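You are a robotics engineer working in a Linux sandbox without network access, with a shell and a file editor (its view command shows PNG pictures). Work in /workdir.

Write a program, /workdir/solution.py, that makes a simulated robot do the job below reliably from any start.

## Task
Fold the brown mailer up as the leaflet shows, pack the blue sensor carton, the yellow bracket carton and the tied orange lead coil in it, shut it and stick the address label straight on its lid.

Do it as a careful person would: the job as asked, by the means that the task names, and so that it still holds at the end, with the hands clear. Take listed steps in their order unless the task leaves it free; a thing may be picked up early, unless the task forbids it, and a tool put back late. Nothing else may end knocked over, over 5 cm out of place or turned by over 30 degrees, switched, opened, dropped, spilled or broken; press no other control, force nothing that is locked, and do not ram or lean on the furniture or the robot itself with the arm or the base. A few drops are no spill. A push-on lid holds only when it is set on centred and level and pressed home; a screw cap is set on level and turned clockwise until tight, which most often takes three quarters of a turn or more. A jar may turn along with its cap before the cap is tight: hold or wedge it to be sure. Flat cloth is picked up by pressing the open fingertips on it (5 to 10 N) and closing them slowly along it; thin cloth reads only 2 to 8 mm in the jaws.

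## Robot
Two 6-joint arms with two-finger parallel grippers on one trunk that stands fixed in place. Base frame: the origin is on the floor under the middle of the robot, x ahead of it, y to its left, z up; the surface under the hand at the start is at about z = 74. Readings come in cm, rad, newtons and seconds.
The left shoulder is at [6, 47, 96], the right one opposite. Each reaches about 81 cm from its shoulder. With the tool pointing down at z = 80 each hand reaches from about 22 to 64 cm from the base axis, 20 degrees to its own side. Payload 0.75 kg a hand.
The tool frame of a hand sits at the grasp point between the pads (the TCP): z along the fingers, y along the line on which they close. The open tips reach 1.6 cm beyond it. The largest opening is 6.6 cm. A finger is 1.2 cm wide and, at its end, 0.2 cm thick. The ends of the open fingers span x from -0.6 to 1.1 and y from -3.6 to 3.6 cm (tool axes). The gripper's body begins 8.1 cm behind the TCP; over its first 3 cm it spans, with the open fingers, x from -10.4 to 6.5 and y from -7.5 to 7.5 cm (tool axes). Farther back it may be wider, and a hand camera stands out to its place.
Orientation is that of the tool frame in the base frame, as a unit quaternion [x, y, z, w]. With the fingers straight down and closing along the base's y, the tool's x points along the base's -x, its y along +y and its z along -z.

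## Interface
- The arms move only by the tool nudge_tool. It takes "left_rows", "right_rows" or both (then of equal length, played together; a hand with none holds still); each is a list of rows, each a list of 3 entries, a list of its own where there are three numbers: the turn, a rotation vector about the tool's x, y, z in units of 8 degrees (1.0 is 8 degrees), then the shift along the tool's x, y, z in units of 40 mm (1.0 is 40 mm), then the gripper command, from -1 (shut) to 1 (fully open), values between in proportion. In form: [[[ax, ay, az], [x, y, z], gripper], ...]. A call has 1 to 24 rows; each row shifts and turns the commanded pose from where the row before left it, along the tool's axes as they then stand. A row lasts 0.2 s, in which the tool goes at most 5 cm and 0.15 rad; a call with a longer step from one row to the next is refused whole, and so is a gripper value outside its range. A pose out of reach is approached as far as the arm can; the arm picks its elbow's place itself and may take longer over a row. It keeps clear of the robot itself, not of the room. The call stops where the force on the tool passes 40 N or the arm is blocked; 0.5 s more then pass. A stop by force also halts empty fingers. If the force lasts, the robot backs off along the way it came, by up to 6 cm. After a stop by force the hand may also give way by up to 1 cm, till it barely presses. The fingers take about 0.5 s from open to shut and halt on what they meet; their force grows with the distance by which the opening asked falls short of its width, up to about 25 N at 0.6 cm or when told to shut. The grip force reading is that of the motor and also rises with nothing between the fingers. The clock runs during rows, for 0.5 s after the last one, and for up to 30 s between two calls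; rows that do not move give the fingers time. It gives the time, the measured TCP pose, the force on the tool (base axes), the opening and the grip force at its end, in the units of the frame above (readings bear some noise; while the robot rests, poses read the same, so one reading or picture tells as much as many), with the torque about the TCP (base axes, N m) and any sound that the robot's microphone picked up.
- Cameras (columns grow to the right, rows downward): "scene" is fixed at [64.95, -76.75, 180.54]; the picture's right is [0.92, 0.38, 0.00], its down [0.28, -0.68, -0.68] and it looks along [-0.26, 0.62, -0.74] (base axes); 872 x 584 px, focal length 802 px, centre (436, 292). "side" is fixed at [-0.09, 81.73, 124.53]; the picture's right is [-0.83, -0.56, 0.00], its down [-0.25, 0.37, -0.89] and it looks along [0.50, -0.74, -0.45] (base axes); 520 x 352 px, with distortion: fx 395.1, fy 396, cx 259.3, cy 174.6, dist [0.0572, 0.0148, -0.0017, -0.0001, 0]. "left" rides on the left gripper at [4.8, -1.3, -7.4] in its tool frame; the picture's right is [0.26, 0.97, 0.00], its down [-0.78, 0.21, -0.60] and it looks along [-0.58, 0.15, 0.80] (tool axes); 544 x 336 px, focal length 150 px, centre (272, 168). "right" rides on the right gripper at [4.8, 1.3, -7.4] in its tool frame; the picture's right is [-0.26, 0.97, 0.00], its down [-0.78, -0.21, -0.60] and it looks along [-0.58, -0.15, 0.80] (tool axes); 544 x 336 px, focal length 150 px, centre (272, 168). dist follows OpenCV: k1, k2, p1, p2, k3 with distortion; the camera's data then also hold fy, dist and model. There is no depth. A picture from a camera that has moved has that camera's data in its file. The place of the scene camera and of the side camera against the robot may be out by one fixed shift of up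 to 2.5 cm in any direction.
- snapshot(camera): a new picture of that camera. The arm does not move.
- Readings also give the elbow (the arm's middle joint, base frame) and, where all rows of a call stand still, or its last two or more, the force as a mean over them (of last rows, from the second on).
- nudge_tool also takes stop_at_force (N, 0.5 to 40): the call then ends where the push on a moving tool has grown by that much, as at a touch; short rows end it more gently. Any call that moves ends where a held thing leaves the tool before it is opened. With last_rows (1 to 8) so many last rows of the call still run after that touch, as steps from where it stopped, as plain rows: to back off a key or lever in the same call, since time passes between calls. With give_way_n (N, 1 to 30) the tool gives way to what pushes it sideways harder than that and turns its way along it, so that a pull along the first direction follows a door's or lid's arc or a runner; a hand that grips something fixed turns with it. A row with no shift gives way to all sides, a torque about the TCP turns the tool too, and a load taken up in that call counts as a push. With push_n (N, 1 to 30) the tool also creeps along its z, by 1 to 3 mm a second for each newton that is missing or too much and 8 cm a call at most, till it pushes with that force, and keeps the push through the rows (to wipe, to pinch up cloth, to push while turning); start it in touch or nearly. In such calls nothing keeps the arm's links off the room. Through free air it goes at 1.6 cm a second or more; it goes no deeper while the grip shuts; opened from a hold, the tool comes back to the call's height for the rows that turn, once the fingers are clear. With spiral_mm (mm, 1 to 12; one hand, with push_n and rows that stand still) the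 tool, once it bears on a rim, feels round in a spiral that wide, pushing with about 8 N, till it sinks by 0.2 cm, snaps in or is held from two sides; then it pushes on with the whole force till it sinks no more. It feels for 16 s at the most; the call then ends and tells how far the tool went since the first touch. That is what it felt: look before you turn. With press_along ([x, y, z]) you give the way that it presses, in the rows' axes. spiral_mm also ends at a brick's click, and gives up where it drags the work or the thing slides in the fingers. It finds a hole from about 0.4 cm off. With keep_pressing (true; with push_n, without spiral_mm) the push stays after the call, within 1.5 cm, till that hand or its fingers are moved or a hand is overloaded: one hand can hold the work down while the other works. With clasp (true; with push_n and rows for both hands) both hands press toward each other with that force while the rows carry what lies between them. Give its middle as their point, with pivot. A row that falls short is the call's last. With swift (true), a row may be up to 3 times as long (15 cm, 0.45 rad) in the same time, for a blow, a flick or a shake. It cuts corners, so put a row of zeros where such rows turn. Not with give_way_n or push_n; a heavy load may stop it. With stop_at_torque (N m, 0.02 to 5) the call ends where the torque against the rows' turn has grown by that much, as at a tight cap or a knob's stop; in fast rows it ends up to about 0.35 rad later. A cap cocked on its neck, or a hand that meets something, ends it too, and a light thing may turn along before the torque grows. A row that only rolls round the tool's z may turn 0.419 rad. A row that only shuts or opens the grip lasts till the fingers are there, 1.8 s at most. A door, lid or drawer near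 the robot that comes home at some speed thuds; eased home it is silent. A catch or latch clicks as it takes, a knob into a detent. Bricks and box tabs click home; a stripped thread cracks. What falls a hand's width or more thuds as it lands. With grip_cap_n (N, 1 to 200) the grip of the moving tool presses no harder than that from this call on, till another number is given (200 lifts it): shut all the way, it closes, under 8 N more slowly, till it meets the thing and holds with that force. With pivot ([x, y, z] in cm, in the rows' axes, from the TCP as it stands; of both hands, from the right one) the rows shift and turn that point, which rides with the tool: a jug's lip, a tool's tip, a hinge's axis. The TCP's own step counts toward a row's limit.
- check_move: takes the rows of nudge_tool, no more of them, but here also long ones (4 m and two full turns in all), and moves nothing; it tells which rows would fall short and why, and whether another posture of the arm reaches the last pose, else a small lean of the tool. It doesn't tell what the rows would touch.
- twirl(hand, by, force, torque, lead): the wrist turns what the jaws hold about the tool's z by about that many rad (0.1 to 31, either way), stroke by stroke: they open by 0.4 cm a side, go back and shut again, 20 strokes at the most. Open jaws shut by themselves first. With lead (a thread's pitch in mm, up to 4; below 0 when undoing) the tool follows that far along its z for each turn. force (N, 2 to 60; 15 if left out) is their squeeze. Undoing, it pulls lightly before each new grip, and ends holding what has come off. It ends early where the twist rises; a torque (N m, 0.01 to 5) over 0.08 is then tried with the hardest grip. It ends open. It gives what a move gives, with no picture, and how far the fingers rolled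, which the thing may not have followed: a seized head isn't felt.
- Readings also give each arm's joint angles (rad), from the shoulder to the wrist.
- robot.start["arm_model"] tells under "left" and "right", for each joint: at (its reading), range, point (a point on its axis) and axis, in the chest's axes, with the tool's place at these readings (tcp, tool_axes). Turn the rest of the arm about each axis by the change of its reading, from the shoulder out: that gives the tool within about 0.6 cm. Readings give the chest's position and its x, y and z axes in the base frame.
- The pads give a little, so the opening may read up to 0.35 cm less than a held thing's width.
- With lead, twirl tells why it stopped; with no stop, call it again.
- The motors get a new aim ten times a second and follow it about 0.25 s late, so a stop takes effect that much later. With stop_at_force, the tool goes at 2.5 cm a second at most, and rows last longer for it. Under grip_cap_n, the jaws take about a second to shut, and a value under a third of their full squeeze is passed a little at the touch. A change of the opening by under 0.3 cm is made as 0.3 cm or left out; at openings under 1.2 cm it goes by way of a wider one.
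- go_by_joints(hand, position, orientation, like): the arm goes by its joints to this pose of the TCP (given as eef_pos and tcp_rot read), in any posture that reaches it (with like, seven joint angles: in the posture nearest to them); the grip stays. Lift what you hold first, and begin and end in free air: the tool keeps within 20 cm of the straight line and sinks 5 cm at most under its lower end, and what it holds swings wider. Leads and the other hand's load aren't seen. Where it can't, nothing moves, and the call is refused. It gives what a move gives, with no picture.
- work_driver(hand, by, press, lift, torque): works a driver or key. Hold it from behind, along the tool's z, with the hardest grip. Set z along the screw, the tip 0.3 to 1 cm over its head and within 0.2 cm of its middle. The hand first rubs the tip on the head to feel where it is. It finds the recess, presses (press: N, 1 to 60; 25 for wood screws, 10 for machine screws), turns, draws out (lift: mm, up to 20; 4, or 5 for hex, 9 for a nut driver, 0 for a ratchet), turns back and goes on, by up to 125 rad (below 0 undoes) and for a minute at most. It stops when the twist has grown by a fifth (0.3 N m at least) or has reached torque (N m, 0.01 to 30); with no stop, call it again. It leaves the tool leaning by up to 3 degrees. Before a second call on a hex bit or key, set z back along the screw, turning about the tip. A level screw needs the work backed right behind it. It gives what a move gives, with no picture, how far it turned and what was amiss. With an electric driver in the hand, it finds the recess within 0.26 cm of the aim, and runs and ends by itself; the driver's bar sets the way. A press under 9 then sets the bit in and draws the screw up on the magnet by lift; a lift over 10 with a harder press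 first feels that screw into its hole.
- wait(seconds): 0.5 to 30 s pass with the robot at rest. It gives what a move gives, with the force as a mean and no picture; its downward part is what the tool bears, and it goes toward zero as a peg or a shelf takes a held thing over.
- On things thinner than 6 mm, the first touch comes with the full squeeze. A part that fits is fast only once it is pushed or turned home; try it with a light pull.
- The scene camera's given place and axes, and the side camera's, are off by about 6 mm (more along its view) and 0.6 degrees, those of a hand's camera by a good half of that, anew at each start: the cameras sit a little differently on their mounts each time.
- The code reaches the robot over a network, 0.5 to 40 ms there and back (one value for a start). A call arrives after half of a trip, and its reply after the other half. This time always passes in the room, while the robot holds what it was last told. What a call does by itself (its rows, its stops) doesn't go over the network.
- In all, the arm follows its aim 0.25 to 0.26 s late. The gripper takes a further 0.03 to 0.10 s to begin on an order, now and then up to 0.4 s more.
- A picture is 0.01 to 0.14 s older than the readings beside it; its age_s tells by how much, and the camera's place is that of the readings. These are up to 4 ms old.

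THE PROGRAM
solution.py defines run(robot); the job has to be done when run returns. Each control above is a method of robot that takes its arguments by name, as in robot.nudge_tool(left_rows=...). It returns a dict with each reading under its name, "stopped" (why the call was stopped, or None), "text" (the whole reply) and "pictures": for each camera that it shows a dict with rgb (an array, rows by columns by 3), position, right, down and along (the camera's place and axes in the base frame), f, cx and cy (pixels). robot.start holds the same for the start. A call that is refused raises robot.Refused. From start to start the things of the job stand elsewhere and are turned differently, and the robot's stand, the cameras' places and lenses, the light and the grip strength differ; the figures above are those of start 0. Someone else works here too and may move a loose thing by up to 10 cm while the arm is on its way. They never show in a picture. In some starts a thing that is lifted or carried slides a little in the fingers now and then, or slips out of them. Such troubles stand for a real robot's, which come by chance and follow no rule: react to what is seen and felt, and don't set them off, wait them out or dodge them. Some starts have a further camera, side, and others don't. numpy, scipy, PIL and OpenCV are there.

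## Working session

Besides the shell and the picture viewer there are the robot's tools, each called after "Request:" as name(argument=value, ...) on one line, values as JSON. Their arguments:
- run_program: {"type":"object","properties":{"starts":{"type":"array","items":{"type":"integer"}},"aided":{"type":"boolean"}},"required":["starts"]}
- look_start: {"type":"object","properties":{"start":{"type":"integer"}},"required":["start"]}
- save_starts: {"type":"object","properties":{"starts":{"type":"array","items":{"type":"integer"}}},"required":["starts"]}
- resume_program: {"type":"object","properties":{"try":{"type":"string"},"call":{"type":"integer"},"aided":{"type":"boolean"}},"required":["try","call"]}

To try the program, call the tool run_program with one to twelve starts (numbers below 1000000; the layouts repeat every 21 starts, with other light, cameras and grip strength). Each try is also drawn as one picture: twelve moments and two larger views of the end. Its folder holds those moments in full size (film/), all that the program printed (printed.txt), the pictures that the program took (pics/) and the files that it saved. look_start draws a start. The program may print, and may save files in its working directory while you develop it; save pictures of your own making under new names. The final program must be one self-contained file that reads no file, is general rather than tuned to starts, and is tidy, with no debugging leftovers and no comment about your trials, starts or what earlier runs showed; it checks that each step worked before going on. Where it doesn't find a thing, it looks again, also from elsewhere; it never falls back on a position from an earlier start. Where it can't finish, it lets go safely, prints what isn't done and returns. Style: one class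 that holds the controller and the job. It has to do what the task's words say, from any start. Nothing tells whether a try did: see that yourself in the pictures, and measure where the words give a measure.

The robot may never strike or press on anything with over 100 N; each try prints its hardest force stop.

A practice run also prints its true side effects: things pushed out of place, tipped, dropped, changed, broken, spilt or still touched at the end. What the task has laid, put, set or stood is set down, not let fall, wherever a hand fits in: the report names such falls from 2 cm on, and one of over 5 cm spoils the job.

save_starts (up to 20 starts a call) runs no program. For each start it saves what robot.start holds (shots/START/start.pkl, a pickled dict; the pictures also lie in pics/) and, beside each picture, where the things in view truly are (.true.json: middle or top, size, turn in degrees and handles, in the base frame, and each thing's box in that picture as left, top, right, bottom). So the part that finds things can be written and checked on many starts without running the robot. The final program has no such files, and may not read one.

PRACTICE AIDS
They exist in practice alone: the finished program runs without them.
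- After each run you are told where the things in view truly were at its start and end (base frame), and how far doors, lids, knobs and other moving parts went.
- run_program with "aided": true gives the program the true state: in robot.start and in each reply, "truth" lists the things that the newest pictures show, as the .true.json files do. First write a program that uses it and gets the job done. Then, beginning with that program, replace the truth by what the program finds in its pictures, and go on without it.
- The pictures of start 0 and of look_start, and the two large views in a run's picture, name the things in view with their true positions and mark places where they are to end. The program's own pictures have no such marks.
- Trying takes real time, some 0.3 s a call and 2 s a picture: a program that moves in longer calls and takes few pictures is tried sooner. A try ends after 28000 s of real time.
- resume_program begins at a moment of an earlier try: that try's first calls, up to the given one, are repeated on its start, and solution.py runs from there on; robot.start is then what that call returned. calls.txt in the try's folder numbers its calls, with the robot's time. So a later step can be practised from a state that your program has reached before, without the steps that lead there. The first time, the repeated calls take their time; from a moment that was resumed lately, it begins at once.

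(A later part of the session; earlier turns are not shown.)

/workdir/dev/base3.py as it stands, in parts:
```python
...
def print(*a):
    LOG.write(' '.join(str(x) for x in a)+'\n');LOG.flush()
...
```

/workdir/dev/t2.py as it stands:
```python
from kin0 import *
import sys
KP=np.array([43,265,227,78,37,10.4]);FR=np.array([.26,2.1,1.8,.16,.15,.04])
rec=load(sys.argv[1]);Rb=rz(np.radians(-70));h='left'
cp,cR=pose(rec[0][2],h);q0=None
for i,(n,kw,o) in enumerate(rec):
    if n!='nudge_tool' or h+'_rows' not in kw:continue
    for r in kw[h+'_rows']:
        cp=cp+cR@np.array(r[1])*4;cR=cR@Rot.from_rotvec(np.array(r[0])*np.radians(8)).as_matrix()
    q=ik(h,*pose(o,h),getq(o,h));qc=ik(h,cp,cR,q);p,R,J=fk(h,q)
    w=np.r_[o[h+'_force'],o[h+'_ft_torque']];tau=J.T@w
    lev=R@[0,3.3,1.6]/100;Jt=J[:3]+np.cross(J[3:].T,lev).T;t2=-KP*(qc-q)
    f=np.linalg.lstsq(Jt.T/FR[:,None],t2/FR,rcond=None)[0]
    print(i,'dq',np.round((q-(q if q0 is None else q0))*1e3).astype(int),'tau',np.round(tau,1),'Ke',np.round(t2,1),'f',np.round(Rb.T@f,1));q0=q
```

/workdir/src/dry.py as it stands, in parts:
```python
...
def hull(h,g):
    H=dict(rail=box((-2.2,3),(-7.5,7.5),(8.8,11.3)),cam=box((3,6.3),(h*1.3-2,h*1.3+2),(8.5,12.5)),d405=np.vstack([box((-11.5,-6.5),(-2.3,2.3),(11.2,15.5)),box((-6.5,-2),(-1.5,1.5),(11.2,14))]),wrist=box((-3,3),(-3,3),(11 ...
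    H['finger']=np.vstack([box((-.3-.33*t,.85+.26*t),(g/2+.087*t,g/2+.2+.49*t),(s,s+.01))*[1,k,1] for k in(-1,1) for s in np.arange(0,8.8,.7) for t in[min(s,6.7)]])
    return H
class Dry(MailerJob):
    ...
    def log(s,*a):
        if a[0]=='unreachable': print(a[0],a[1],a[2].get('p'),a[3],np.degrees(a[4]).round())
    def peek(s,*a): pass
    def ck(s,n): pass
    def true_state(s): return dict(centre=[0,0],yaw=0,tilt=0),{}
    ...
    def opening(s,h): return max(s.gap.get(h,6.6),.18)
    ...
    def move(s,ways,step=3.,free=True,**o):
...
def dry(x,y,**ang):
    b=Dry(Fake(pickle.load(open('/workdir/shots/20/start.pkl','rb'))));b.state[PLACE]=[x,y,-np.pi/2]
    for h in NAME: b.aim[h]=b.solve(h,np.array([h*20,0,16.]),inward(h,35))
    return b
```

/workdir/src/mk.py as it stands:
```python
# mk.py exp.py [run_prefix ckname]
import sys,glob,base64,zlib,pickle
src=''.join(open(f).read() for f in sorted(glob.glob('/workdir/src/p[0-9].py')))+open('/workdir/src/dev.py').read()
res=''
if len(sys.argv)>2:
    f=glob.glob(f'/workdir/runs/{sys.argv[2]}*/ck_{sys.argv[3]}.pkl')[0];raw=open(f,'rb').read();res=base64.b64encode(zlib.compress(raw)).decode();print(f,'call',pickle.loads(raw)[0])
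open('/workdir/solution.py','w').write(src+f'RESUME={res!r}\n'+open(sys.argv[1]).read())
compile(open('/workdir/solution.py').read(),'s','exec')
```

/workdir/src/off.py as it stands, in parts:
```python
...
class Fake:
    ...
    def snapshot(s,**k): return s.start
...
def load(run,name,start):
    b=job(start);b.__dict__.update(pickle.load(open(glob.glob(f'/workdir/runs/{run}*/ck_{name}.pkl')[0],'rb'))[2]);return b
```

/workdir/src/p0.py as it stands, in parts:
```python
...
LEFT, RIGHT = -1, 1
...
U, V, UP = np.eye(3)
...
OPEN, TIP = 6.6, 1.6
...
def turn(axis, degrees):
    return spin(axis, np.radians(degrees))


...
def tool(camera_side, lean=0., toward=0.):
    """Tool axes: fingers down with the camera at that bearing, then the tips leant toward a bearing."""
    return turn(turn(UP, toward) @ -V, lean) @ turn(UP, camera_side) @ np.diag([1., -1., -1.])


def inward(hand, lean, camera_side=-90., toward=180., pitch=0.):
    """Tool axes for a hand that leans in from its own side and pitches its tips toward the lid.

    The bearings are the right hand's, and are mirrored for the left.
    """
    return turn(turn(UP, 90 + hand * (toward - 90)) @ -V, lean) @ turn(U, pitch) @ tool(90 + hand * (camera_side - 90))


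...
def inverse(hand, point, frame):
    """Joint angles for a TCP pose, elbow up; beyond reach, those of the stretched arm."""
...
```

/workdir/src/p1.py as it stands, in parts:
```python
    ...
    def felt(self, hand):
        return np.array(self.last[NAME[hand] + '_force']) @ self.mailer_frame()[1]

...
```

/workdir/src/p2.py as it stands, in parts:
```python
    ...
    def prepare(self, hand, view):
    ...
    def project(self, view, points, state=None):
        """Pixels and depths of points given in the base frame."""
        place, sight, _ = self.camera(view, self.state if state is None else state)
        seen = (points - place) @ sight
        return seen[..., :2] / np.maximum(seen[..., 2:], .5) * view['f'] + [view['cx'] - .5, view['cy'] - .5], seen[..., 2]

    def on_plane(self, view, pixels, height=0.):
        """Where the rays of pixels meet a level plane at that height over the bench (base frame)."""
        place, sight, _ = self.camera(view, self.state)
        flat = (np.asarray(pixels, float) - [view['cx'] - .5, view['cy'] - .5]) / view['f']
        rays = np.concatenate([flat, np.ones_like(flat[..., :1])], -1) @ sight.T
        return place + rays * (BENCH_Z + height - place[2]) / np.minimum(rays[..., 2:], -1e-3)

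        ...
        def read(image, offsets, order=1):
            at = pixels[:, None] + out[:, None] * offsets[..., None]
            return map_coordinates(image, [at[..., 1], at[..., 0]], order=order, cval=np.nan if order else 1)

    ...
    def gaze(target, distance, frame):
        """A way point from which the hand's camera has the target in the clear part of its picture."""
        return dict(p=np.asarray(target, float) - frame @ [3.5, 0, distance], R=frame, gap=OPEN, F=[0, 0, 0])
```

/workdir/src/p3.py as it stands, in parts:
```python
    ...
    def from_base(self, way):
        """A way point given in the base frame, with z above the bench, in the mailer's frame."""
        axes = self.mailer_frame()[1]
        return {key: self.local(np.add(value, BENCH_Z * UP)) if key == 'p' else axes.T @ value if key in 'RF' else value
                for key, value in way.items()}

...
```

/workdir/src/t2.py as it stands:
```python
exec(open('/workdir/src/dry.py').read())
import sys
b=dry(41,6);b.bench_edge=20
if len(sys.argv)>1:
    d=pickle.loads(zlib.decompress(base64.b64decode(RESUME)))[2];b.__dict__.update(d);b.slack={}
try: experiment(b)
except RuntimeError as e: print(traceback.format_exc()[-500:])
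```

View /workdir/v/s.png

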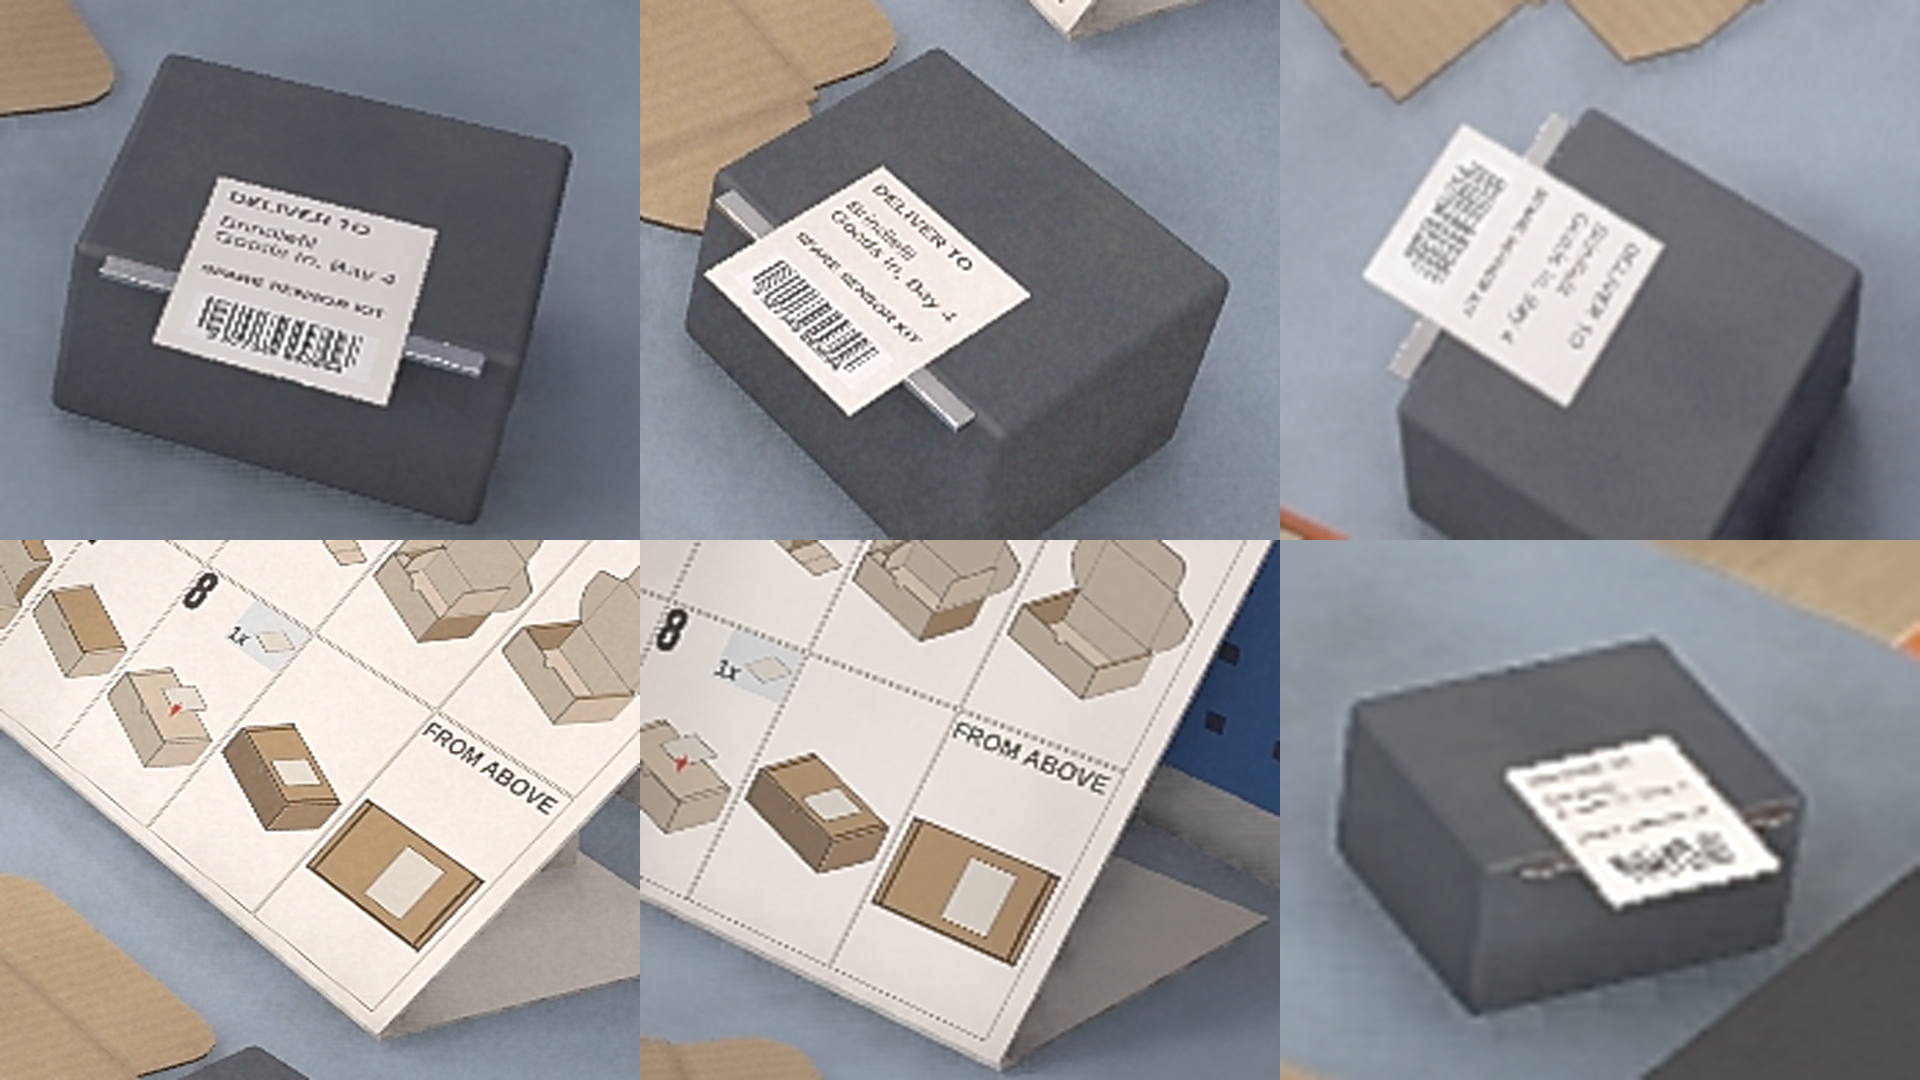

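```bash
cd /workdir; grep -i feeder runs/003_start2/printed.txt | cut -c1-600 | head -3; python3 - <<'EOF'
import pickle,glob,json
for r in ('007_start17','019_start20'):
    f=open(f'runs/{r}/rec.pkl','rb')
    seen=set()
    while 1:
        try: n,name,kw,out=pickle.load(f)
        except EOFError: break
        s=str(out)
        i=s.lower().find('feeder')
        if i>=0 and len(seen)<2:
            seen.add(n);print(r,n,s[max(0,i-300):i+400]);print()
names=set()
for f in glob.glob('shots/*/pics/*.true.json'):
    d=json.load(open(f));d=d if isinstance(d,list) else d['things']
    for t in d: names.add(t['name'])
print(sorted(n for n in names if 'mailer ' not in n))
EOF
```

```text
[{'name': 'brown mailer', 'centre': [28.4, -0.5, 74.1], 'size': [18.6, 11.3, 0.3], 'yaw': -95.0, 'tilt': 0, 'foot_top_z': [74.0, 74.3]}, {'name': 'blue sensor carton', 'centre': [46.9, 26.8, 74.9], 'size': [7.4, 3.6, 1.8], 'yaw': 80.0, 'tilt': 0, 'foot_top_z': [74.0, 75.8]}, {'name': 'brown mailer inside', 'top': [28.8, -0.5, 74.3], 'size': [14.2, 8.6], 'yaw': -95.0}, {'name': 'yellow bracket carton', 'centre': [34.3, 39.0, 74.9], 'size': [5.6, 3.6, 1.8], 'yaw': -135.0, 'tilt': 0, 'foot_top_z': [74.0, 75.8]}, {'name': 'tied orange lead coil', 'centre': [54.5, 24.2, 74.8], 'size': [5.2, 5.2, 1.Traceback (most recent call last):
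  File "<stdin>", line 6, in <module>
ValueError: not enough values to unpack (expected 4, got 3)
```

View /workdir/runs/062_start20/film.png

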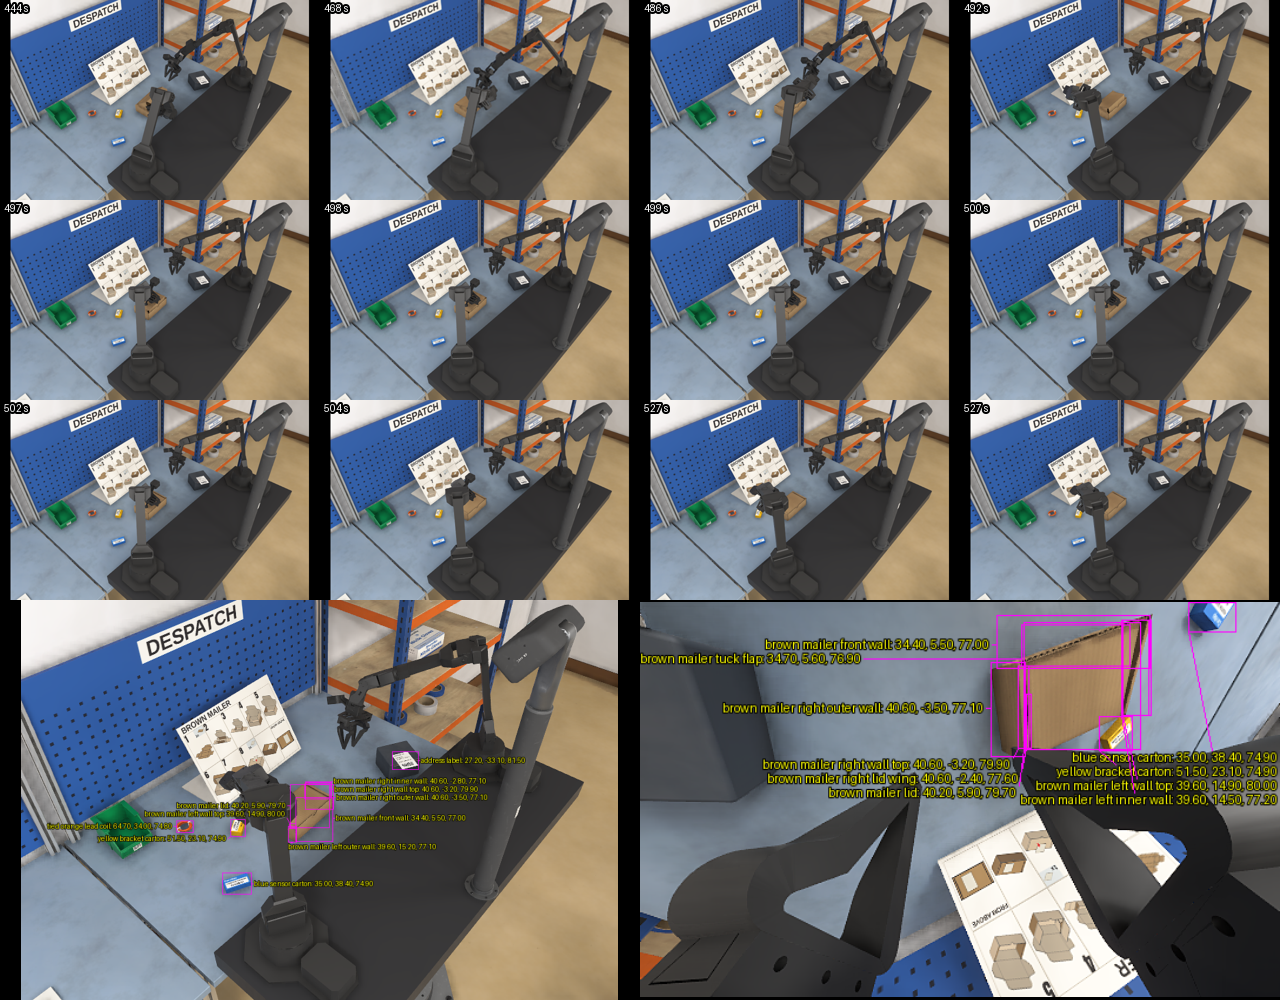

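```bash
cd /workdir; python3 - <<'EOF'
import pickle,glob,json,re
s=open('runs/003_start2/printed.txt').read()
i=s.find('feeder');print(s[i-30:i+260])
for r in ('019_start20','022_start20'):
    f=open(f'runs/{r}/rec.pkl','rb')
    k=0
    while k<1:
        try: rec=pickle.load(f)
        except EOFError: break
        s=str(rec[-1])
        i=s.lower().find('feeder')
        if i>=0: k+=1;print(r,s[max(0,i-30):i+260]);print()
names={}
for f in glob.glob('shots/*/pics/*.true.json'):
    d=json.load(open(f));d=d if isinstance(d,list) else d['things']
    for t in d: names.setdefault(t['name'],{})[int(f.split('/')[1])]=t
print(sorted(n for n in names if 'mailer ' not in n))
for s in range(21):
    print(s,*[(n.split()[-2][:4] if n!='address label' else 'label',names[n][s]['centre'][:2],names[n][s]['yaw']) for n in('address label','blue sensor carton','yellow bracket carton','tied orange lead coil','brown mailer') if s in names[n]])
EOF
```

```text
[90.0, 0.0]}, {'name': 'label feeder', 'centre': [35.0, -35.5, 77.7], 'size': [12.0, 11.8, 7.5], 'yaw': -102.0, 'tilt': 0, 'foot_top_z': [74.0, 81.5]}]
zero       t=2.5 right p[ 30.37 -11.74  88.22] err[0.37 0.26 0.22] rerr[ 0.57 -0.34  0.23] F[1.1 1.  0.5] gap 6.6 stop=None
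zero       t=3
019_start20 [90.0, 0.0]}, {'name': 'label feeder', 'centre': [31.0, -35.1, 77.7], 'size': [12.0, 11.8, 7.5], 'yaw': -118.0, 'tilt': 0, 'foot_top_z': [74.0, 81.5]}]}

022_start20 [90.0, 0.0]}, {'name': 'label feeder', 'centre': [31.0, -35.1, 77.7], 'size': [12.0, 11.8, 7.5], 'yaw': -118.0, 'tilt': 0, 'foot_top_z': [74.0, 81.5]}]}

['address label', 'blue sensor carton', 'brown mailer', 'tied orange lead coil', 'yellow bracket carton']
0 ('label', [43.2, -31.8], -99.0) ('sens', [28.4, 40.9], 141.0) ('brac', [53.1, 37.7], 143.0) ('lead', [55.0, 24.0], -75.0) ('brow', [39.3, -3.3], 66.0)
1 ('label', [41.4, -35.2], -76.0) ('sens', [40.8, 36.2], 136.0) ('brac', [44.4, 24.5], 115.0) ('lead', [56.7, 31.4], 5.0) ('brow', [28.1, 6.6], -120.0)
2 ('label', [30.8, -34.5], -102.0) ('sens', [46.9, 26.8], 80.0) ('brac', [34.3, 39.0], -135.0) ('lead', [54.5, 24.2], -119.0) ('brow', [28.4, -0.5], -95.0)
3 ('label', [34.9, -35.6], -73.0) ('sens', [43.8, 39.7], -19.0) ('brac', [26.4, 31.4], -159.0) ('lead', [45.8, 26.0], -19.0) ('brow', [41.2, -1.1], 37.0)
4 ('label', [31.3, -39.9], -71.0) ('sens', [40.1, 26.8], -122.0) ('brac', [24.9, 23.8], 37.0) ('lead', [41.9, 36.5], 47.0) ('brow', [35.2, -10.3], -16.0)
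5 ('label', [47.0, -37.1], -84.0) ('sens', [58.3, 40.4], -104.0) ('brac', [45.6, 24.3], -60.0) ('lead', [56.2, 21.6], -106.0) ('brow', [40.8, -11.2], -16.0)
6 ('label', [48.7, -37.6], -74.0) ('sens', [43.8, 23.5], -107.0) ('brac', [54.9, 23.2], 51.0) ('lead', [35.3, 25.4], -4.0) ('brow', [33.7, -5.8], -97.0)
7 ('label', [51.3, -37.9], -57.0) ('sens', [66.7, 36.6], 103.0) ('brac', [36.2, 25.1], -84.0) ('lead', [58.0, 23.5], 89.0) ('brow', [37.7, -5.7], -111.0)
8 ('label', [46.5, -34.1], -91.0) ('sens', [34.3, 42.3], -66.0) ('brac', [37.7, 27.5], 40.0) ('lead', [60.7, 24.9], -113.0) ('brow', [43.7, 4.2], 131.0)
9 ('label', [42.0, -32.5], -91.0) ('sens', [31.6, 21.5], -28.0) ('brac', [51.6, 22.8], 116.0) ('lead', [28.8, 35.4], -8.0) ('brow', [32.3, -4.0], -114.0)
10 ('label', [50.1, -38.3], -68.0) ('sens', [60.1, 41.3], -38.0) ('brac', [45.6, 39.3], -128.0) ('lead', [53.1, 30.8], 115.0) ('brow', [40.4, 5.2], 86.0)
11 ('label', [42.8, -32.4], -125.0) ('sens', [56.7, 39.7], -117.0) ('brac', [44.1, 42.9], -64.0) ('lead', [38.3, 30.0], -44.0) ('brow', [39.1, 7.8], 148.0)
12 ('label', [50.2, -33.3], -85.0) ('sens', [34.3, 25.0], -61.0) ('brac', [45.3, 24.0], -11.0) ('lead', [59.4, 20.6], -65.0) ('brow', [39.0, -11.4], -95.0)
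13 ('label', [40.5, -38.4], -60.0) ('sens', [44.5, 23.3], -173.0) ('brac', [34.9, 33.4], 19.0) ('lead', [61.4, 31.2], 3.0) ('brow', [26.3, -4.8], -75.0)
14 ('label', [42.0, -38.3], -86.0) ('sens', [53.2, 41.8], -97.0) ('brac', [58.0, 26.7], -71.0) ('lead', [40.7, 35.4], -57.0) ('brow', [36.5, 6.1], -99.0)
15 ('label', [33.6, -33.0], -97.0) ('sens', [32.7, 34.2], -121.0) ('brac', [51.8, 28.0], 145.0) ('lead', [43.7, 48.5], 16.0) ('brow', [31.0, 4.3], -69.0)
16 ('label', [38.4, -39.5], -104.0) ('sens', [40.3, 22.1], 158.0) ('brac', [55.7, 27.4], 52.0) ('lead', [71.6, 29.4], -39.0) ('brow', [38.9, -1.1], -164.0)
17 ('label', [49.5, -32.8], -90.0) ('sens', [29.4, 38.1], 10.0) ('brac', [45.1, 34.3], 33.0) ('lead', [55.9, 27.4], -127.0) ('brow', [34.4, 3.7], -70.0)
18 ('label', [36.6, -39.4], -57.0) ('sens', [42.3, 23.9], 162.0) ('brac', [27.0, 25.9], -61.0) ('lead', [44.5, 36.7], -89.0) ('brow', [41.3, 7.2], -176.0)
19 ('label', [42.8, -34.0], -102.0) ('sens', [68.8, 41.1], 21.0) ('brac', [67.5, 26.2], -79.0) ('lead', [46.2, 22.8], -129.0) ('brow', [42.2, -5.2], 49.0)
20 ('label', [27.2, -33.1], -118.0) ('sens', [35.0, 38.4], -115.0) ('brac', [44.7, 23.5], 130.0) ('lead', [64.7, 34.0], -112.0) ('brow', [31.3, 0.2], -87.0)
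```

```bash
cd /workdir/src; cat > x15.py <<'EOF'
def lab(b,tag='',cams=('left',)):
    for c in cams: b.robot.snapshot(camera=c)
    t=[t for t in b.robot.truth if t['name']=='address label']
    b.log(b.robot.n,'pic',b.robot.pics,tag,[{k:v for k,v in x.items() if k not in('name','box')} for x in t],'F',b.felt(RIGHT).round(),'gap',b.opening(RIGHT))
def experiment(b):
    h=RIGHT;c=np.array([27.2,-33.1,7.5]);be=-28;d=turn(UP,be)@U;s=turn(UP,be)@V
    def W(y,z,x=0,lean=37,**k): return b.from_base(dict(p=c+y*d+z*UP+x*s,R=tool(be+90,lean,be),**k))
    b.move({h:b.from_base(b.gaze(c,14,tool(be+90,10,be))),LEFT:dict(p=[-5,0,20],R=inward(LEFT,30))});lab(b,'top',['right'])
    b.move({h:b.from_base(b.gaze(c,9,tool(be+90,37,be))),LEFT:b.from_base(dict(p=[33,-10,11],R=tool(-100+180,62,-108)))});lab(b,'lean',['right','left'])
    b.ck('sight')
    b.move({h:[W(-6,3,gap=3,finger=-1),W(-5,-1.2,finger=-1,step=1)]});lab(b,'before',['right','left'])
    b.move({h:[W(-3.3,-1.1,finger=-1,step=.5)]},free=False);lab(b,'under',['right','left'])
    b.move({h:[W(-2.8,.1,finger=-1,step=.3)]},free=False);lab(b,'lifted')
    b.move({h:[dict(gap=0,finger=-1,rows=5),dict(rows=3)]},free=False);lab(b,'pinched',['right','left'])
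    for y,z in((-2.6,1),(-2,2.5),(-1.5,4),(-1,6),(-1,9)):
        b.move({h:[W(y,z,step=.4)]},free=False);lab(b,'peel')
    lab(b,'free',['right','scene']);b.ck('label')
EOF
python3 mk.py x15.py 062 closed; cat off.py; sed -i 's/^    def ck(s,n): pass/    def ck(s,n): pass/' dry.py; python3 - <<'EOF'
import re
s=open('/workdir/src/off.py').read()
print('snapshot' in s)
EOF
```

```text
/workdir/runs/062_start20/ck_closed.pkl call 294
import os,json,glob
os.chdir('/tmp');exec(open('/workdir/solution.py').read())
class Fake:
    def __init__(s,start): s.start=start;s.truth=[];s.n=0;s.pics=0
    def wait(s,**k): return s.start
    def snapshot(s,**k): return s.start
def job(s): return MailerJob(Fake(pickle.load(open(f'/workdir/shots/{s}/start.pkl','rb'))))
def pic(run,n):
    f=[x for x in sorted(glob.glob(f'/workdir/runs/{run}*/pics/*.png')) if '/000_' not in x][n-1];j=json.load(open(f[:-4]+'.json'));j['rgb']=cv2.imread(f)[...,::-1];return (-1 if 'left' in f else 1),j
def load(run,name,start):
    b=job(start);b.__dict__.update(pickle.load(open(glob.glob(f'/workdir/runs/{run}*/ck_{name}.pkl')[0],'rb'))[2]);return b
True
```

```bash
cd /workdir/src; python3 t2.py r
```

```text
unreachable 1 [ 37.68 -21.81  14.69] 0.25 [ 44. -30. 136. -10.  69. 165.]
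Traceback (most recent call last):
  File "/workdir/src/t2.py", line 6, in <module>
    try: experiment(b)
         ~~~~~~~~~~^^^
  File "<string>", line 1003, in experiment
  File "<string>", line 24, in move
  File "<string>", line 236, in trace
RuntimeError: the right hand cannot reach where it has to
```

```bash
cd /workdir/src; cat > t8.py <<'EOF'
exec(open('/workdir/src/dry.py').read())
b=dry(40,5)
names={}
for f in glob.glob('/workdir/shots/*/pics/*.true.json'):
    d=json.load(open(f));d=d if isinstance(d,list) else d['things']
    for t in d: names.setdefault(t['name'],{})[int(f.split('/')[3])]=t
L=[(s,t['centre'][:2],t['yaw']+90) for s,t in sorted(names['address label'].items())]
def test(c,be,side,lean,z=81.5):
    R=tool(be+side,lean,be);p=np.r_[c,z]-2.8*turn(UP,be)@U-TIP*R[:,2]
    q=inverse(RIGHT,p,R);H=np.vstack(list(hull(RIGHT,2).values()))@R.T+p
    return '%-32s plate %4.1f'%(np.degrees(q).round(),np.maximum(H[:,0]-17.3,H[:,2]-83.3).min())
for s,c,be in L+[('box',[40,3],0),('box',[40,-3],0),('box',[40,-8],0)]:
    print(s,c,be,'|',test(c,be,-90,38),'|',test(c,be,-90,55))
EOF
python3 t8.py
```

```text
0 [43.2, -31.8] -9.0 | [ 40.  12. 137. -82.  28.  33.]  plate 10.0 | [  47.   19.  142. -110.   47.   69.] plate  6.3
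1 [41.4, -35.2] 14.0 | [  22.    4.  150. -158.   13.   74.] plate  8.4 | [  24.   14.  158. -169.   48.   88.] plate  5.2
2 [30.8, -34.5] -12.0 | [ 60.   0. 156. -76.  37.  51.]  plate  0.5 | [ 74.  14. 158. -88.  55.  80.]  plate -2.1
3 [34.9, -35.6] 17.0 | [  26.   -4.  162. -160.   17.   78.] plate  2.3 | [  30.   13.  170. -167.   59.   91.] plate  1.3
4 [31.3, -39.9] 19.0 | [ 10. -12. 171. 163.  18. 100.]  plate  0.5 | [  4.  20. 179. 167.  73.  85.]  plate -1.7
5 [47.0, -37.1] 6.0 | [  18.   10.  139. -134.   10.   54.] plate 12.1 | [  21.   17.  148. -162.   41.   84.] plate  7.9
6 [48.7, -37.6] 16.0 | [ 10.  12. 137. 152.   7. 114.]  plate 13.3 | [  9.  18. 146. 171.  39.  93.]  plate  8.6
7 [51.3, -37.9] 33.0 | [  1.  17. 128.  84.  19. 159.]  plate 15.6 | [ -4.  22. 136. 128.  39. 112.]  plate 12.1
8 [46.5, -34.1] -1.0 | [ 28.  12. 136. -99.  18.  33.]  plate 12.1 | [  33.   19.  144. -136.   42.   75.] plate  7.7
9 [42.0, -32.5] -1.0 | [ 37.   9. 143. -97.  22.  39.]  plate  9.0 | [  44.   17.  149. -127.   46.   77.] plate  5.9
10 [50.1, -38.3] 22.0 | [  5.  14. 133. 111.  11. 146.]  plate 14.1 | [  2.  19. 142. 153.  38. 100.]  plate  9.5
11 [42.8, -32.4] -35.0 | [ 45.  19. 124. -57.  46.  35.]  plate 10.6 | [ 53.  26. 125. -73.  59.  56.]  plate  7.2
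12 [50.2, -33.3] 5.0 | [  24.   16.  130. -101.   12.   26.] plate 14.0 | [  27.   21.  139. -150.   37.   78.] plate  9.2
13 [40.5, -38.4] 30.0 | [  2.   3. 151. 117.  19. 128.]  plate  6.7 | [ -6.  14. 159. 141.  49.  96.]  plate  4.4
14 [42.0, -38.3] 4.0 | [  21.    4.  150. -136.   15.   60.] plate  8.9 | [  25.   14.  158. -157.   48.   86.] plate  5.9
15 [33.6, -33.0] -7.0 | [ 54.   2. 153. -84.  33.  47.]  plate  1.5 | [  66.   15.  156. -100.   53.   79.] plate -0.3
16 [38.4, -39.5] -14.0 | [ 34.   3. 152. -95.  27.  46.]  plate  5.2 | [  45.   15.  157. -116.   51.   81.] plate  4.5
17 [49.5, -32.8] 0.0 | [ 27.  16. 130. -91.  16.  23.]  plate 13.7 | [  32.   21.  138. -136.   38.   72.] plate  9.1
18 [36.6, -39.4] 33.0 | [ -4.  -1. 158. 111.  23. 126.]  plate  5.0 | [-15.  13. 164. 131.  53.  92.]  plate  2.7
19 [42.8, -34.0] -12.0 | [ 38.  11. 139. -83.  28.  35.]  plate  9.6 | [  46.   19.  144. -110.   47.   70.] plate  6.3
20 [27.2, -33.1] -28.0 | [ 72.   6. 147. -53.  49.  54.]  plate  0.5 | [ 82.  18. 145. -60.  62.  72.]  plate -2.9
box [40, 3] 0 | [ 70.  48.  69. -43.  58.   2.]  plate  7.0 | [ 75.  50.  74. -66.  60.  22.]  plate  5.0
box [40, -3] 0 | [ 68.  38.  88. -48.  50.   9.]  plate  7.0 | [ 73.  41.  92. -72.  55.  33.]  plate  5.0
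box [40, -8] 0 | [ 65.  31. 101. -54.  44.  14.]  plate  7.0 | [ 71.  35. 105. -79.  52.  40.]  plate  5.0
```

```bash
cd /workdir/src; sed -i 's/tool(be+90,/tool(be-90,/g; s/finger=-1/finger=1/g; s/lean=37/lean=35/; s/tool(be-90,37/tool(be-90,35/' x15.py; sed -i 's/tool(-100+180,62,-108)/tool(-108+180,62,-108)/' x15.py; python3 mk.py x15.py 062 closed;  python3 t2.py r
```

```text
/workdir/runs/062_start20/ck_closed.pkl call 294
experiment:1003 {'l cam lid': 0.1, 'l cam tuck': -0.0}
experiment:1005 {'r finger plate': -0.1, 'r finger block': -1.6}
experiment:1006 {'r finger plate': -0.1, 'r finger block': -1.6}
experiment:1007 {'r finger block': -1.3}
experiment:1008 {'r finger block': -0.3}
experiment:1010 {'r finger block': -0.0}
```

```bash
cd /workdir/src; sed -i 's/lean=35/lean=33/; s/p=\[33,-10,11\]/p=[32,-12,12.5]/; s/W(-6,3,gap=3,finger=1),W(-5,-1.2,finger=1,step=1)/W(-5,3,gap=2.5,finger=1),W(-4.4,-.6,finger=1,step=1),W(-3.9,-1.1,finger=1,step=.5)/' x15.py; python3 mk.py x15.py 062 closed;  python3 t2.py r
```

```text
/workdir/runs/062_start20/ck_closed.pkl call 294
experiment:1005 {'r finger plate': 0.4, 'r finger block': -1.5}
experiment:1006 {'r finger plate': 0.6, 'r finger block': -1.5}
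experiment:1007 {'r finger block': -1.3}
experiment:1008 {'r finger block': -0.3}
experiment:1010 {'r finger block': -0.0}
```

Request:
resume_program(try="062_start20", call=294, aided=true)

```text
start 20: the program ran to its end; ended at 549 s after 28 calls; force stops 0; side effects: none; picture: runs/063_start20/film.png
truly, at the start (base frame, cm): brown mailer middle [31.3, 0.2, 74.1], turned -87.0 degrees; blue sensor carton middle [35.0, 38.4, 74.9], turned -115.0 degrees; brown mailer inside top [31.7, 0.3, 74.3], turned -87.0 degrees; yellow bracket carton middle [44.7, 23.5, 74.9], turned 130.0 degrees; tied orange lead coil middle [64.7, 34.0, 74.8], turned -112.0 degrees; address label middle [27.2, -33.1, 81.5], turned -118.0 degrees; brown mailer back wall middle [39.8, 0.7, 74.1], turned to -0.0 degrees (shut 90.0, open 0.0); brown mailer right back ear middle [40.3, -10.8, 74.1], turned to 0.0 degrees (shut 90.0, open 0.0); brown mailer right outer wall middle [32.0, -12.0, 74.1], turned to -0.0 degrees (shut 90.0, open 0.0); brown mailer right wall top middle [32.2, -15.2, 74.1], turned to 0.0 degrees (shut 90.0, open 0.0); brown mailer front wall middle [22.8, -0.2, 74.1], turned to 0.0 degrees (shut 90.0, open 0.0); brown mailer right front ear middle [23.5, -11.7, 74.1], turned to -0.0 degrees (shut 90.0, open 0.0); brown mailer lid middle [48.2, 1.2, 74.1], turned to -0.0 degrees (shut 90.0, open 0.0); brown mailer right inner wall middle [32.3, -18.4, 74.1], turned to 0.0 degrees (shut 90.0, open 0.0); brown mailer right lid wing middle [48.9, -9.1, 74.1], turned to 0.0 degrees (shut 90.0, open 0.0); brown mailer left back ear middle [39.0, 12.2, 74.1], turned to 0.0 degrees (shut 90.0, open 0.0)
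truly, at the end (base frame, cm): blue sensor carton middle [35.0, 38.4, 74.9], turned -115.0 degrees; yellow bracket carton middle [51.5, 23.1, 74.9], turned 125.0 degrees; tied orange lead coil middle [64.7, 34.0, 74.8], turned -112.0 degrees; address label middle [27.2, -33.1, 81.5], turned -118.0 degrees; brown mailer right wall top middle [40.6, -3.2, 79.9], turned to 93.2 degrees (shut 90.0, open 0.0); brown mailer right outer wall middle [40.6, -3.5, 77.1], turned to 89.5 degrees (shut 90.0, open 0.0); brown mailer right inner wall middle [40.6, -2.8, 77.1], turned to 86.1 degrees (shut 90.0, open 0.0); label feeder middle [31.0, -35.1, 77.7], turned -118.0 degrees; brown mailer front wall middle [34.4, 5.5, 77.0], turned to 89.2 degrees (shut 90.0, open 0.0); brown mailer tuck flap middle [34.7, 5.6, 76.9], turned to 88.1 degrees (shut 90.0, open 0.0); brown mailer lid middle [40.2, 5.9, 79.7], turned to 91.4 degrees (shut 90.0, open 0.0); brown mailer back wall middle [45.7, 6.2, 77.1], turned to 91.0 degrees (shut 90.0, open 0.0); brown mailer left wall top middle [39.6, 14.9, 80.0], turned to 79.3 degrees (shut 90.0, open 0.0); brown mailer left lid wing middle [39.7, 14.1, 77.6], turned to 88.9 degrees (shut 90.0, open 0.0); brown mailer left outer wall middle [39.6, 15.2, 77.1], turned to 89.6 degrees (shut 90.0, open 0.0); leaflet middle [73.0, 0.9, 87.3], turned -86.0 degrees
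truly, parts that move: brown mailer back wall turns from 90 (shut) to 0 (open) degrees: -0 at the start, -0 to 91 on the way, 91 at the end; brown mailer right back ear turns from 90 (shut) to 0 (open) degrees: 0 at the start, 0 to 0 on the way, 0 at the end; brown mailer right outer wall turns from 90 (shut) to 0 (open) degrees: -0 at the start, -0 to 89.5 on the way, 89.5 at the end; brown mailer right wall top turns from 90 (shut) to 0 (open) degrees: 0 at the start, 0 to 93.4 on the way, 93.2 at the end; brown mailer front wall turns from 90 (shut) to 0 (open) degrees: 0 at the start, 0 to 89.2 on the way, 89.2 at the end; brown mailer right front ear turns from 90 (shut) to 0 (open) degrees: -0 at the start, -0 to -0 on the way, -0 at the end; brown mailer lid turns from 90 (shut) to 0 (open) degrees: -0 at the start, -0 to 91.5 on the way, 91.4 at the end; brown mailer right inner wall turns from 90 (shut) to 0 (open) degrees: 0 at the start, 0 to 86.1 on the way, 86.1 at the end
```

```bash
cd /workdir; ./L 200 | tail -40; python3 sheet.py last left 4 3 200,60,360,200
```

```text
/workdir/runs/063_start20
296 pic 92 top [{'centre': [27.2, -33.1, 81.5], 'size': [6.0, 8.0, 0.0], 'yaw': -118.0, 'tilt': 0, 'foot_top_z': [81.5, 81.6]}] F [-2.  3.  2.] gap 6.6
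299 pic 94 lean [{'centre': [27.2, -33.1, 81.5], 'size': [6.0, 8.0, 0.0], 'yaw': -118.0, 'tilt': 0, 'foot_top_z': [81.5, 81.6]}] F [-0.  0.  2.] gap 6.6
== ck sight 299 t=534
302 pic 96 before [{'centre': [27.2, -33.1, 81.2], 'size': [6.0, 8.0, 0.0], 'yaw': -118.0, 'tilt': 2, 'foot_top_z': [80.7, 81.7]}] F [-2. -1.  2.] gap 2.55
305 pic 98 under [{'centre': [27.4, -33.2, 80.9], 'size': [6.0, 8.0, 0.0], 'yaw': -118.0, 'tilt': 4, 'foot_top_z': [80.1, 81.8]}] F [ 1. -1.  2.] gap 2.55
307 pic 99 lifted [{'centre': [27.2, -33.1, 81.5], 'size': [6.0, 8.0, 0.0], 'yaw': -118.0, 'tilt': 0, 'foot_top_z': [81.4, 81.6]}] F [ 0. -1. -2.] gap 2.55
310 pic 101 pinched [{'centre': [27.2, -33.1, 81.5], 'size': [6.0, 8.0, 0.0], 'yaw': -118.0, 'tilt': 0, 'foot_top_z': [81.4, 81.6]}] F [0. 1. 2.] gap 0.0
312 pic 102 peel [{'centre': [27.2, -33.1, 81.5], 'size': [6.0, 8.0, 0.0], 'yaw': -118.0, 'tilt': 0, 'foot_top_z': [81.4, 81.6]}] F [ 0. -0. -3.] gap 0.0
314 pic 103 peel [{'centre': [27.2, -33.1, 81.5], 'size': [6.0, 8.0, 0.0], 'yaw': -118.0, 'tilt': 0, 'foot_top_z': [81.4, 81.6]}] F [-0. -0. -3.] gap 0.0
316 pic 104 peel [{'centre': [27.2, -33.1, 81.5], 'size': [6.0, 8.0, 0.0], 'yaw': -118.0, 'tilt': 0, 'foot_top_z': [81.4, 81.6]}] F [-0. -0. -3.] gap 0.0
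318 pic 105 peel [{'centre': [27.2, -33.1, 81.5], 'size': [6.0, 8.0, 0.0], 'yaw': -118.0, 'tilt': 0, 'foot_top_z': [81.4, 81.6]}] F [ 1. -1. -2.] gap 0.0
320 pic 106 peel [{'centre': [27.2, -33.1, 81.5], 'size': [6.0, 8.0, 0.0], 'yaw': -118.0, 'tilt': 0, 'foot_top_z': [81.4, 81.6]}] F [ 1. -1. -3.] gap 0.0
322 pic 108 free [{'centre': [27.2, -33.1, 81.5], 'size': [6.0, 8.0, 0.0], 'yaw': -118.0, 'tilt': 0, 'foot_top_z': [81.4, 81.6]}] F [ 1. -1. -3.] gap 0.0
== ck label 322 t=549
end t=549 calls 322
/workdir/runs/063_start20 10
```

View /workdir/v/s.png

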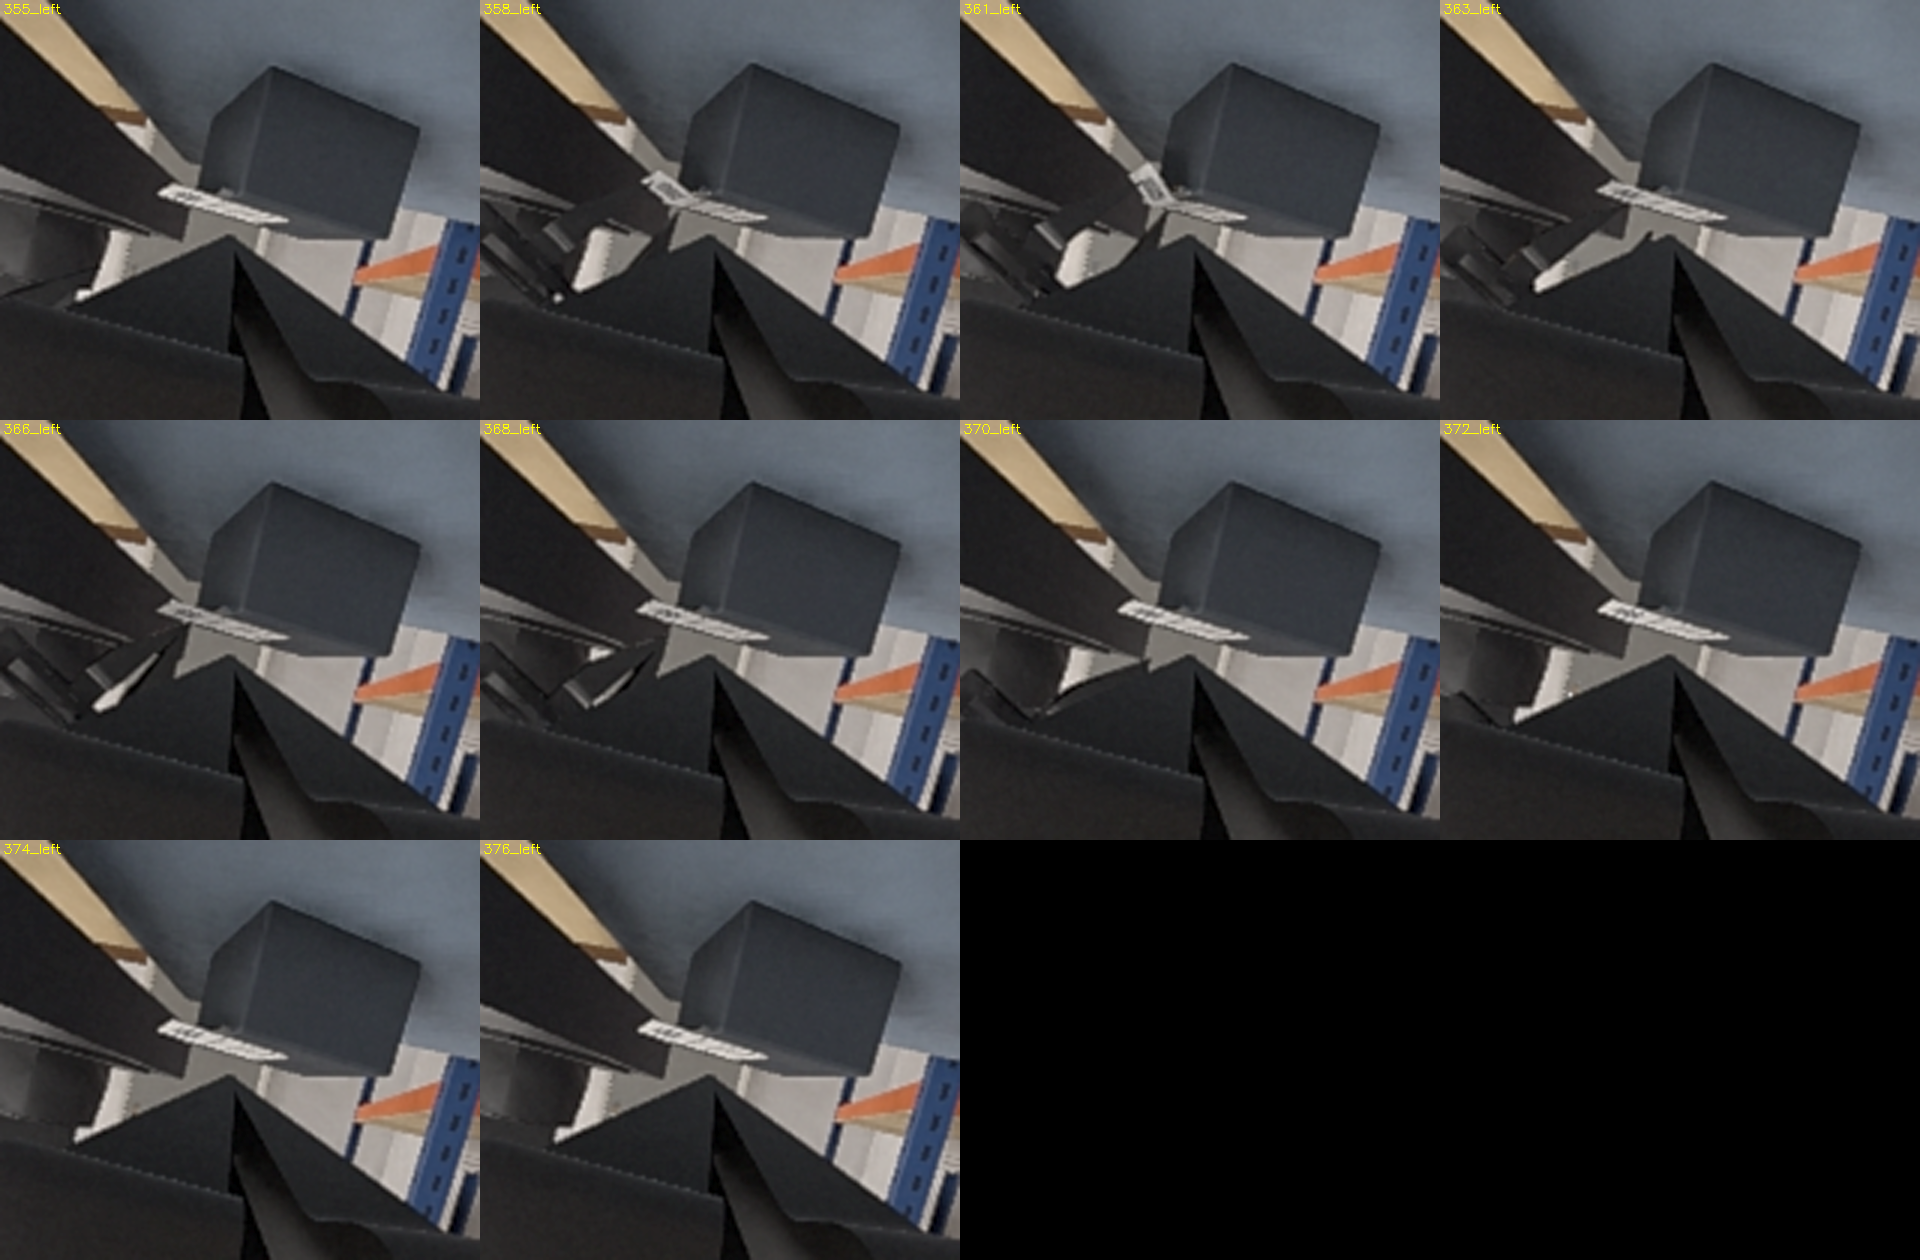

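```bash
cd /workdir; python3 sheet.py last right 3 1.15; cd src; cat > t9.py <<'EOF'
exec(open('/workdir/src/off.py').read())
b=load('063','sight',20)
for f in sorted(glob.glob('/workdir/runs/063*/pics/3*_right.png'))[:4]:
    j=json.load(open(f[:-4]+'.json'));j['rgb']=cv2.imread(f)[...,::-1];v=b.prepare(1,j)
    m=((v['light']>.15)&(v['warm']>-.12)&(v['warm']<.15)).astype('u1')
    c=b.project(v,np.array([27.2,-33.1,81.5]))[0]
    m=cv2.morphologyEx(m,cv2.MORPH_CLOSE,np.ones((3,3)))
    cs=cv2.findContours(m,cv2.RETR_EXTERNAL,cv2.CHAIN_APPROX_NONE)[0]
    k=max(cs,key=lambda k:cv2.pointPolygonTest(k,tuple(c),True))
    P=b.on_plane(v,k[:,0],7.5)[:,:2].astype('f4');print(f[-13:],c,cv2.minAreaRect(P))
EOF
python3 t9.py
```

```text
/workdir/runs/063_start20 7
350_right.png [-169.09   -1.64] ((15213.765625, 3706.16650390625), (30687.1796875, 5814.064453125), 24.391355514526367)
352_right.png [267.6   69.84] ((27.21417236328125, -32.64442825317383), (6.1472249031066895, 8.106460571289062), 62.257869720458984)
354_right.png [265.75  67.79] ((27.129779815673828, -31.4688777923584), (8.081010818481445, 8.076869010925293), 61.48468017578125)
357_right.png [240.89 142.77] ((26.820959091186523, -31.576744079589844), (7.943031311035156, 7.971551895141602), 61.68046188354492)
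```

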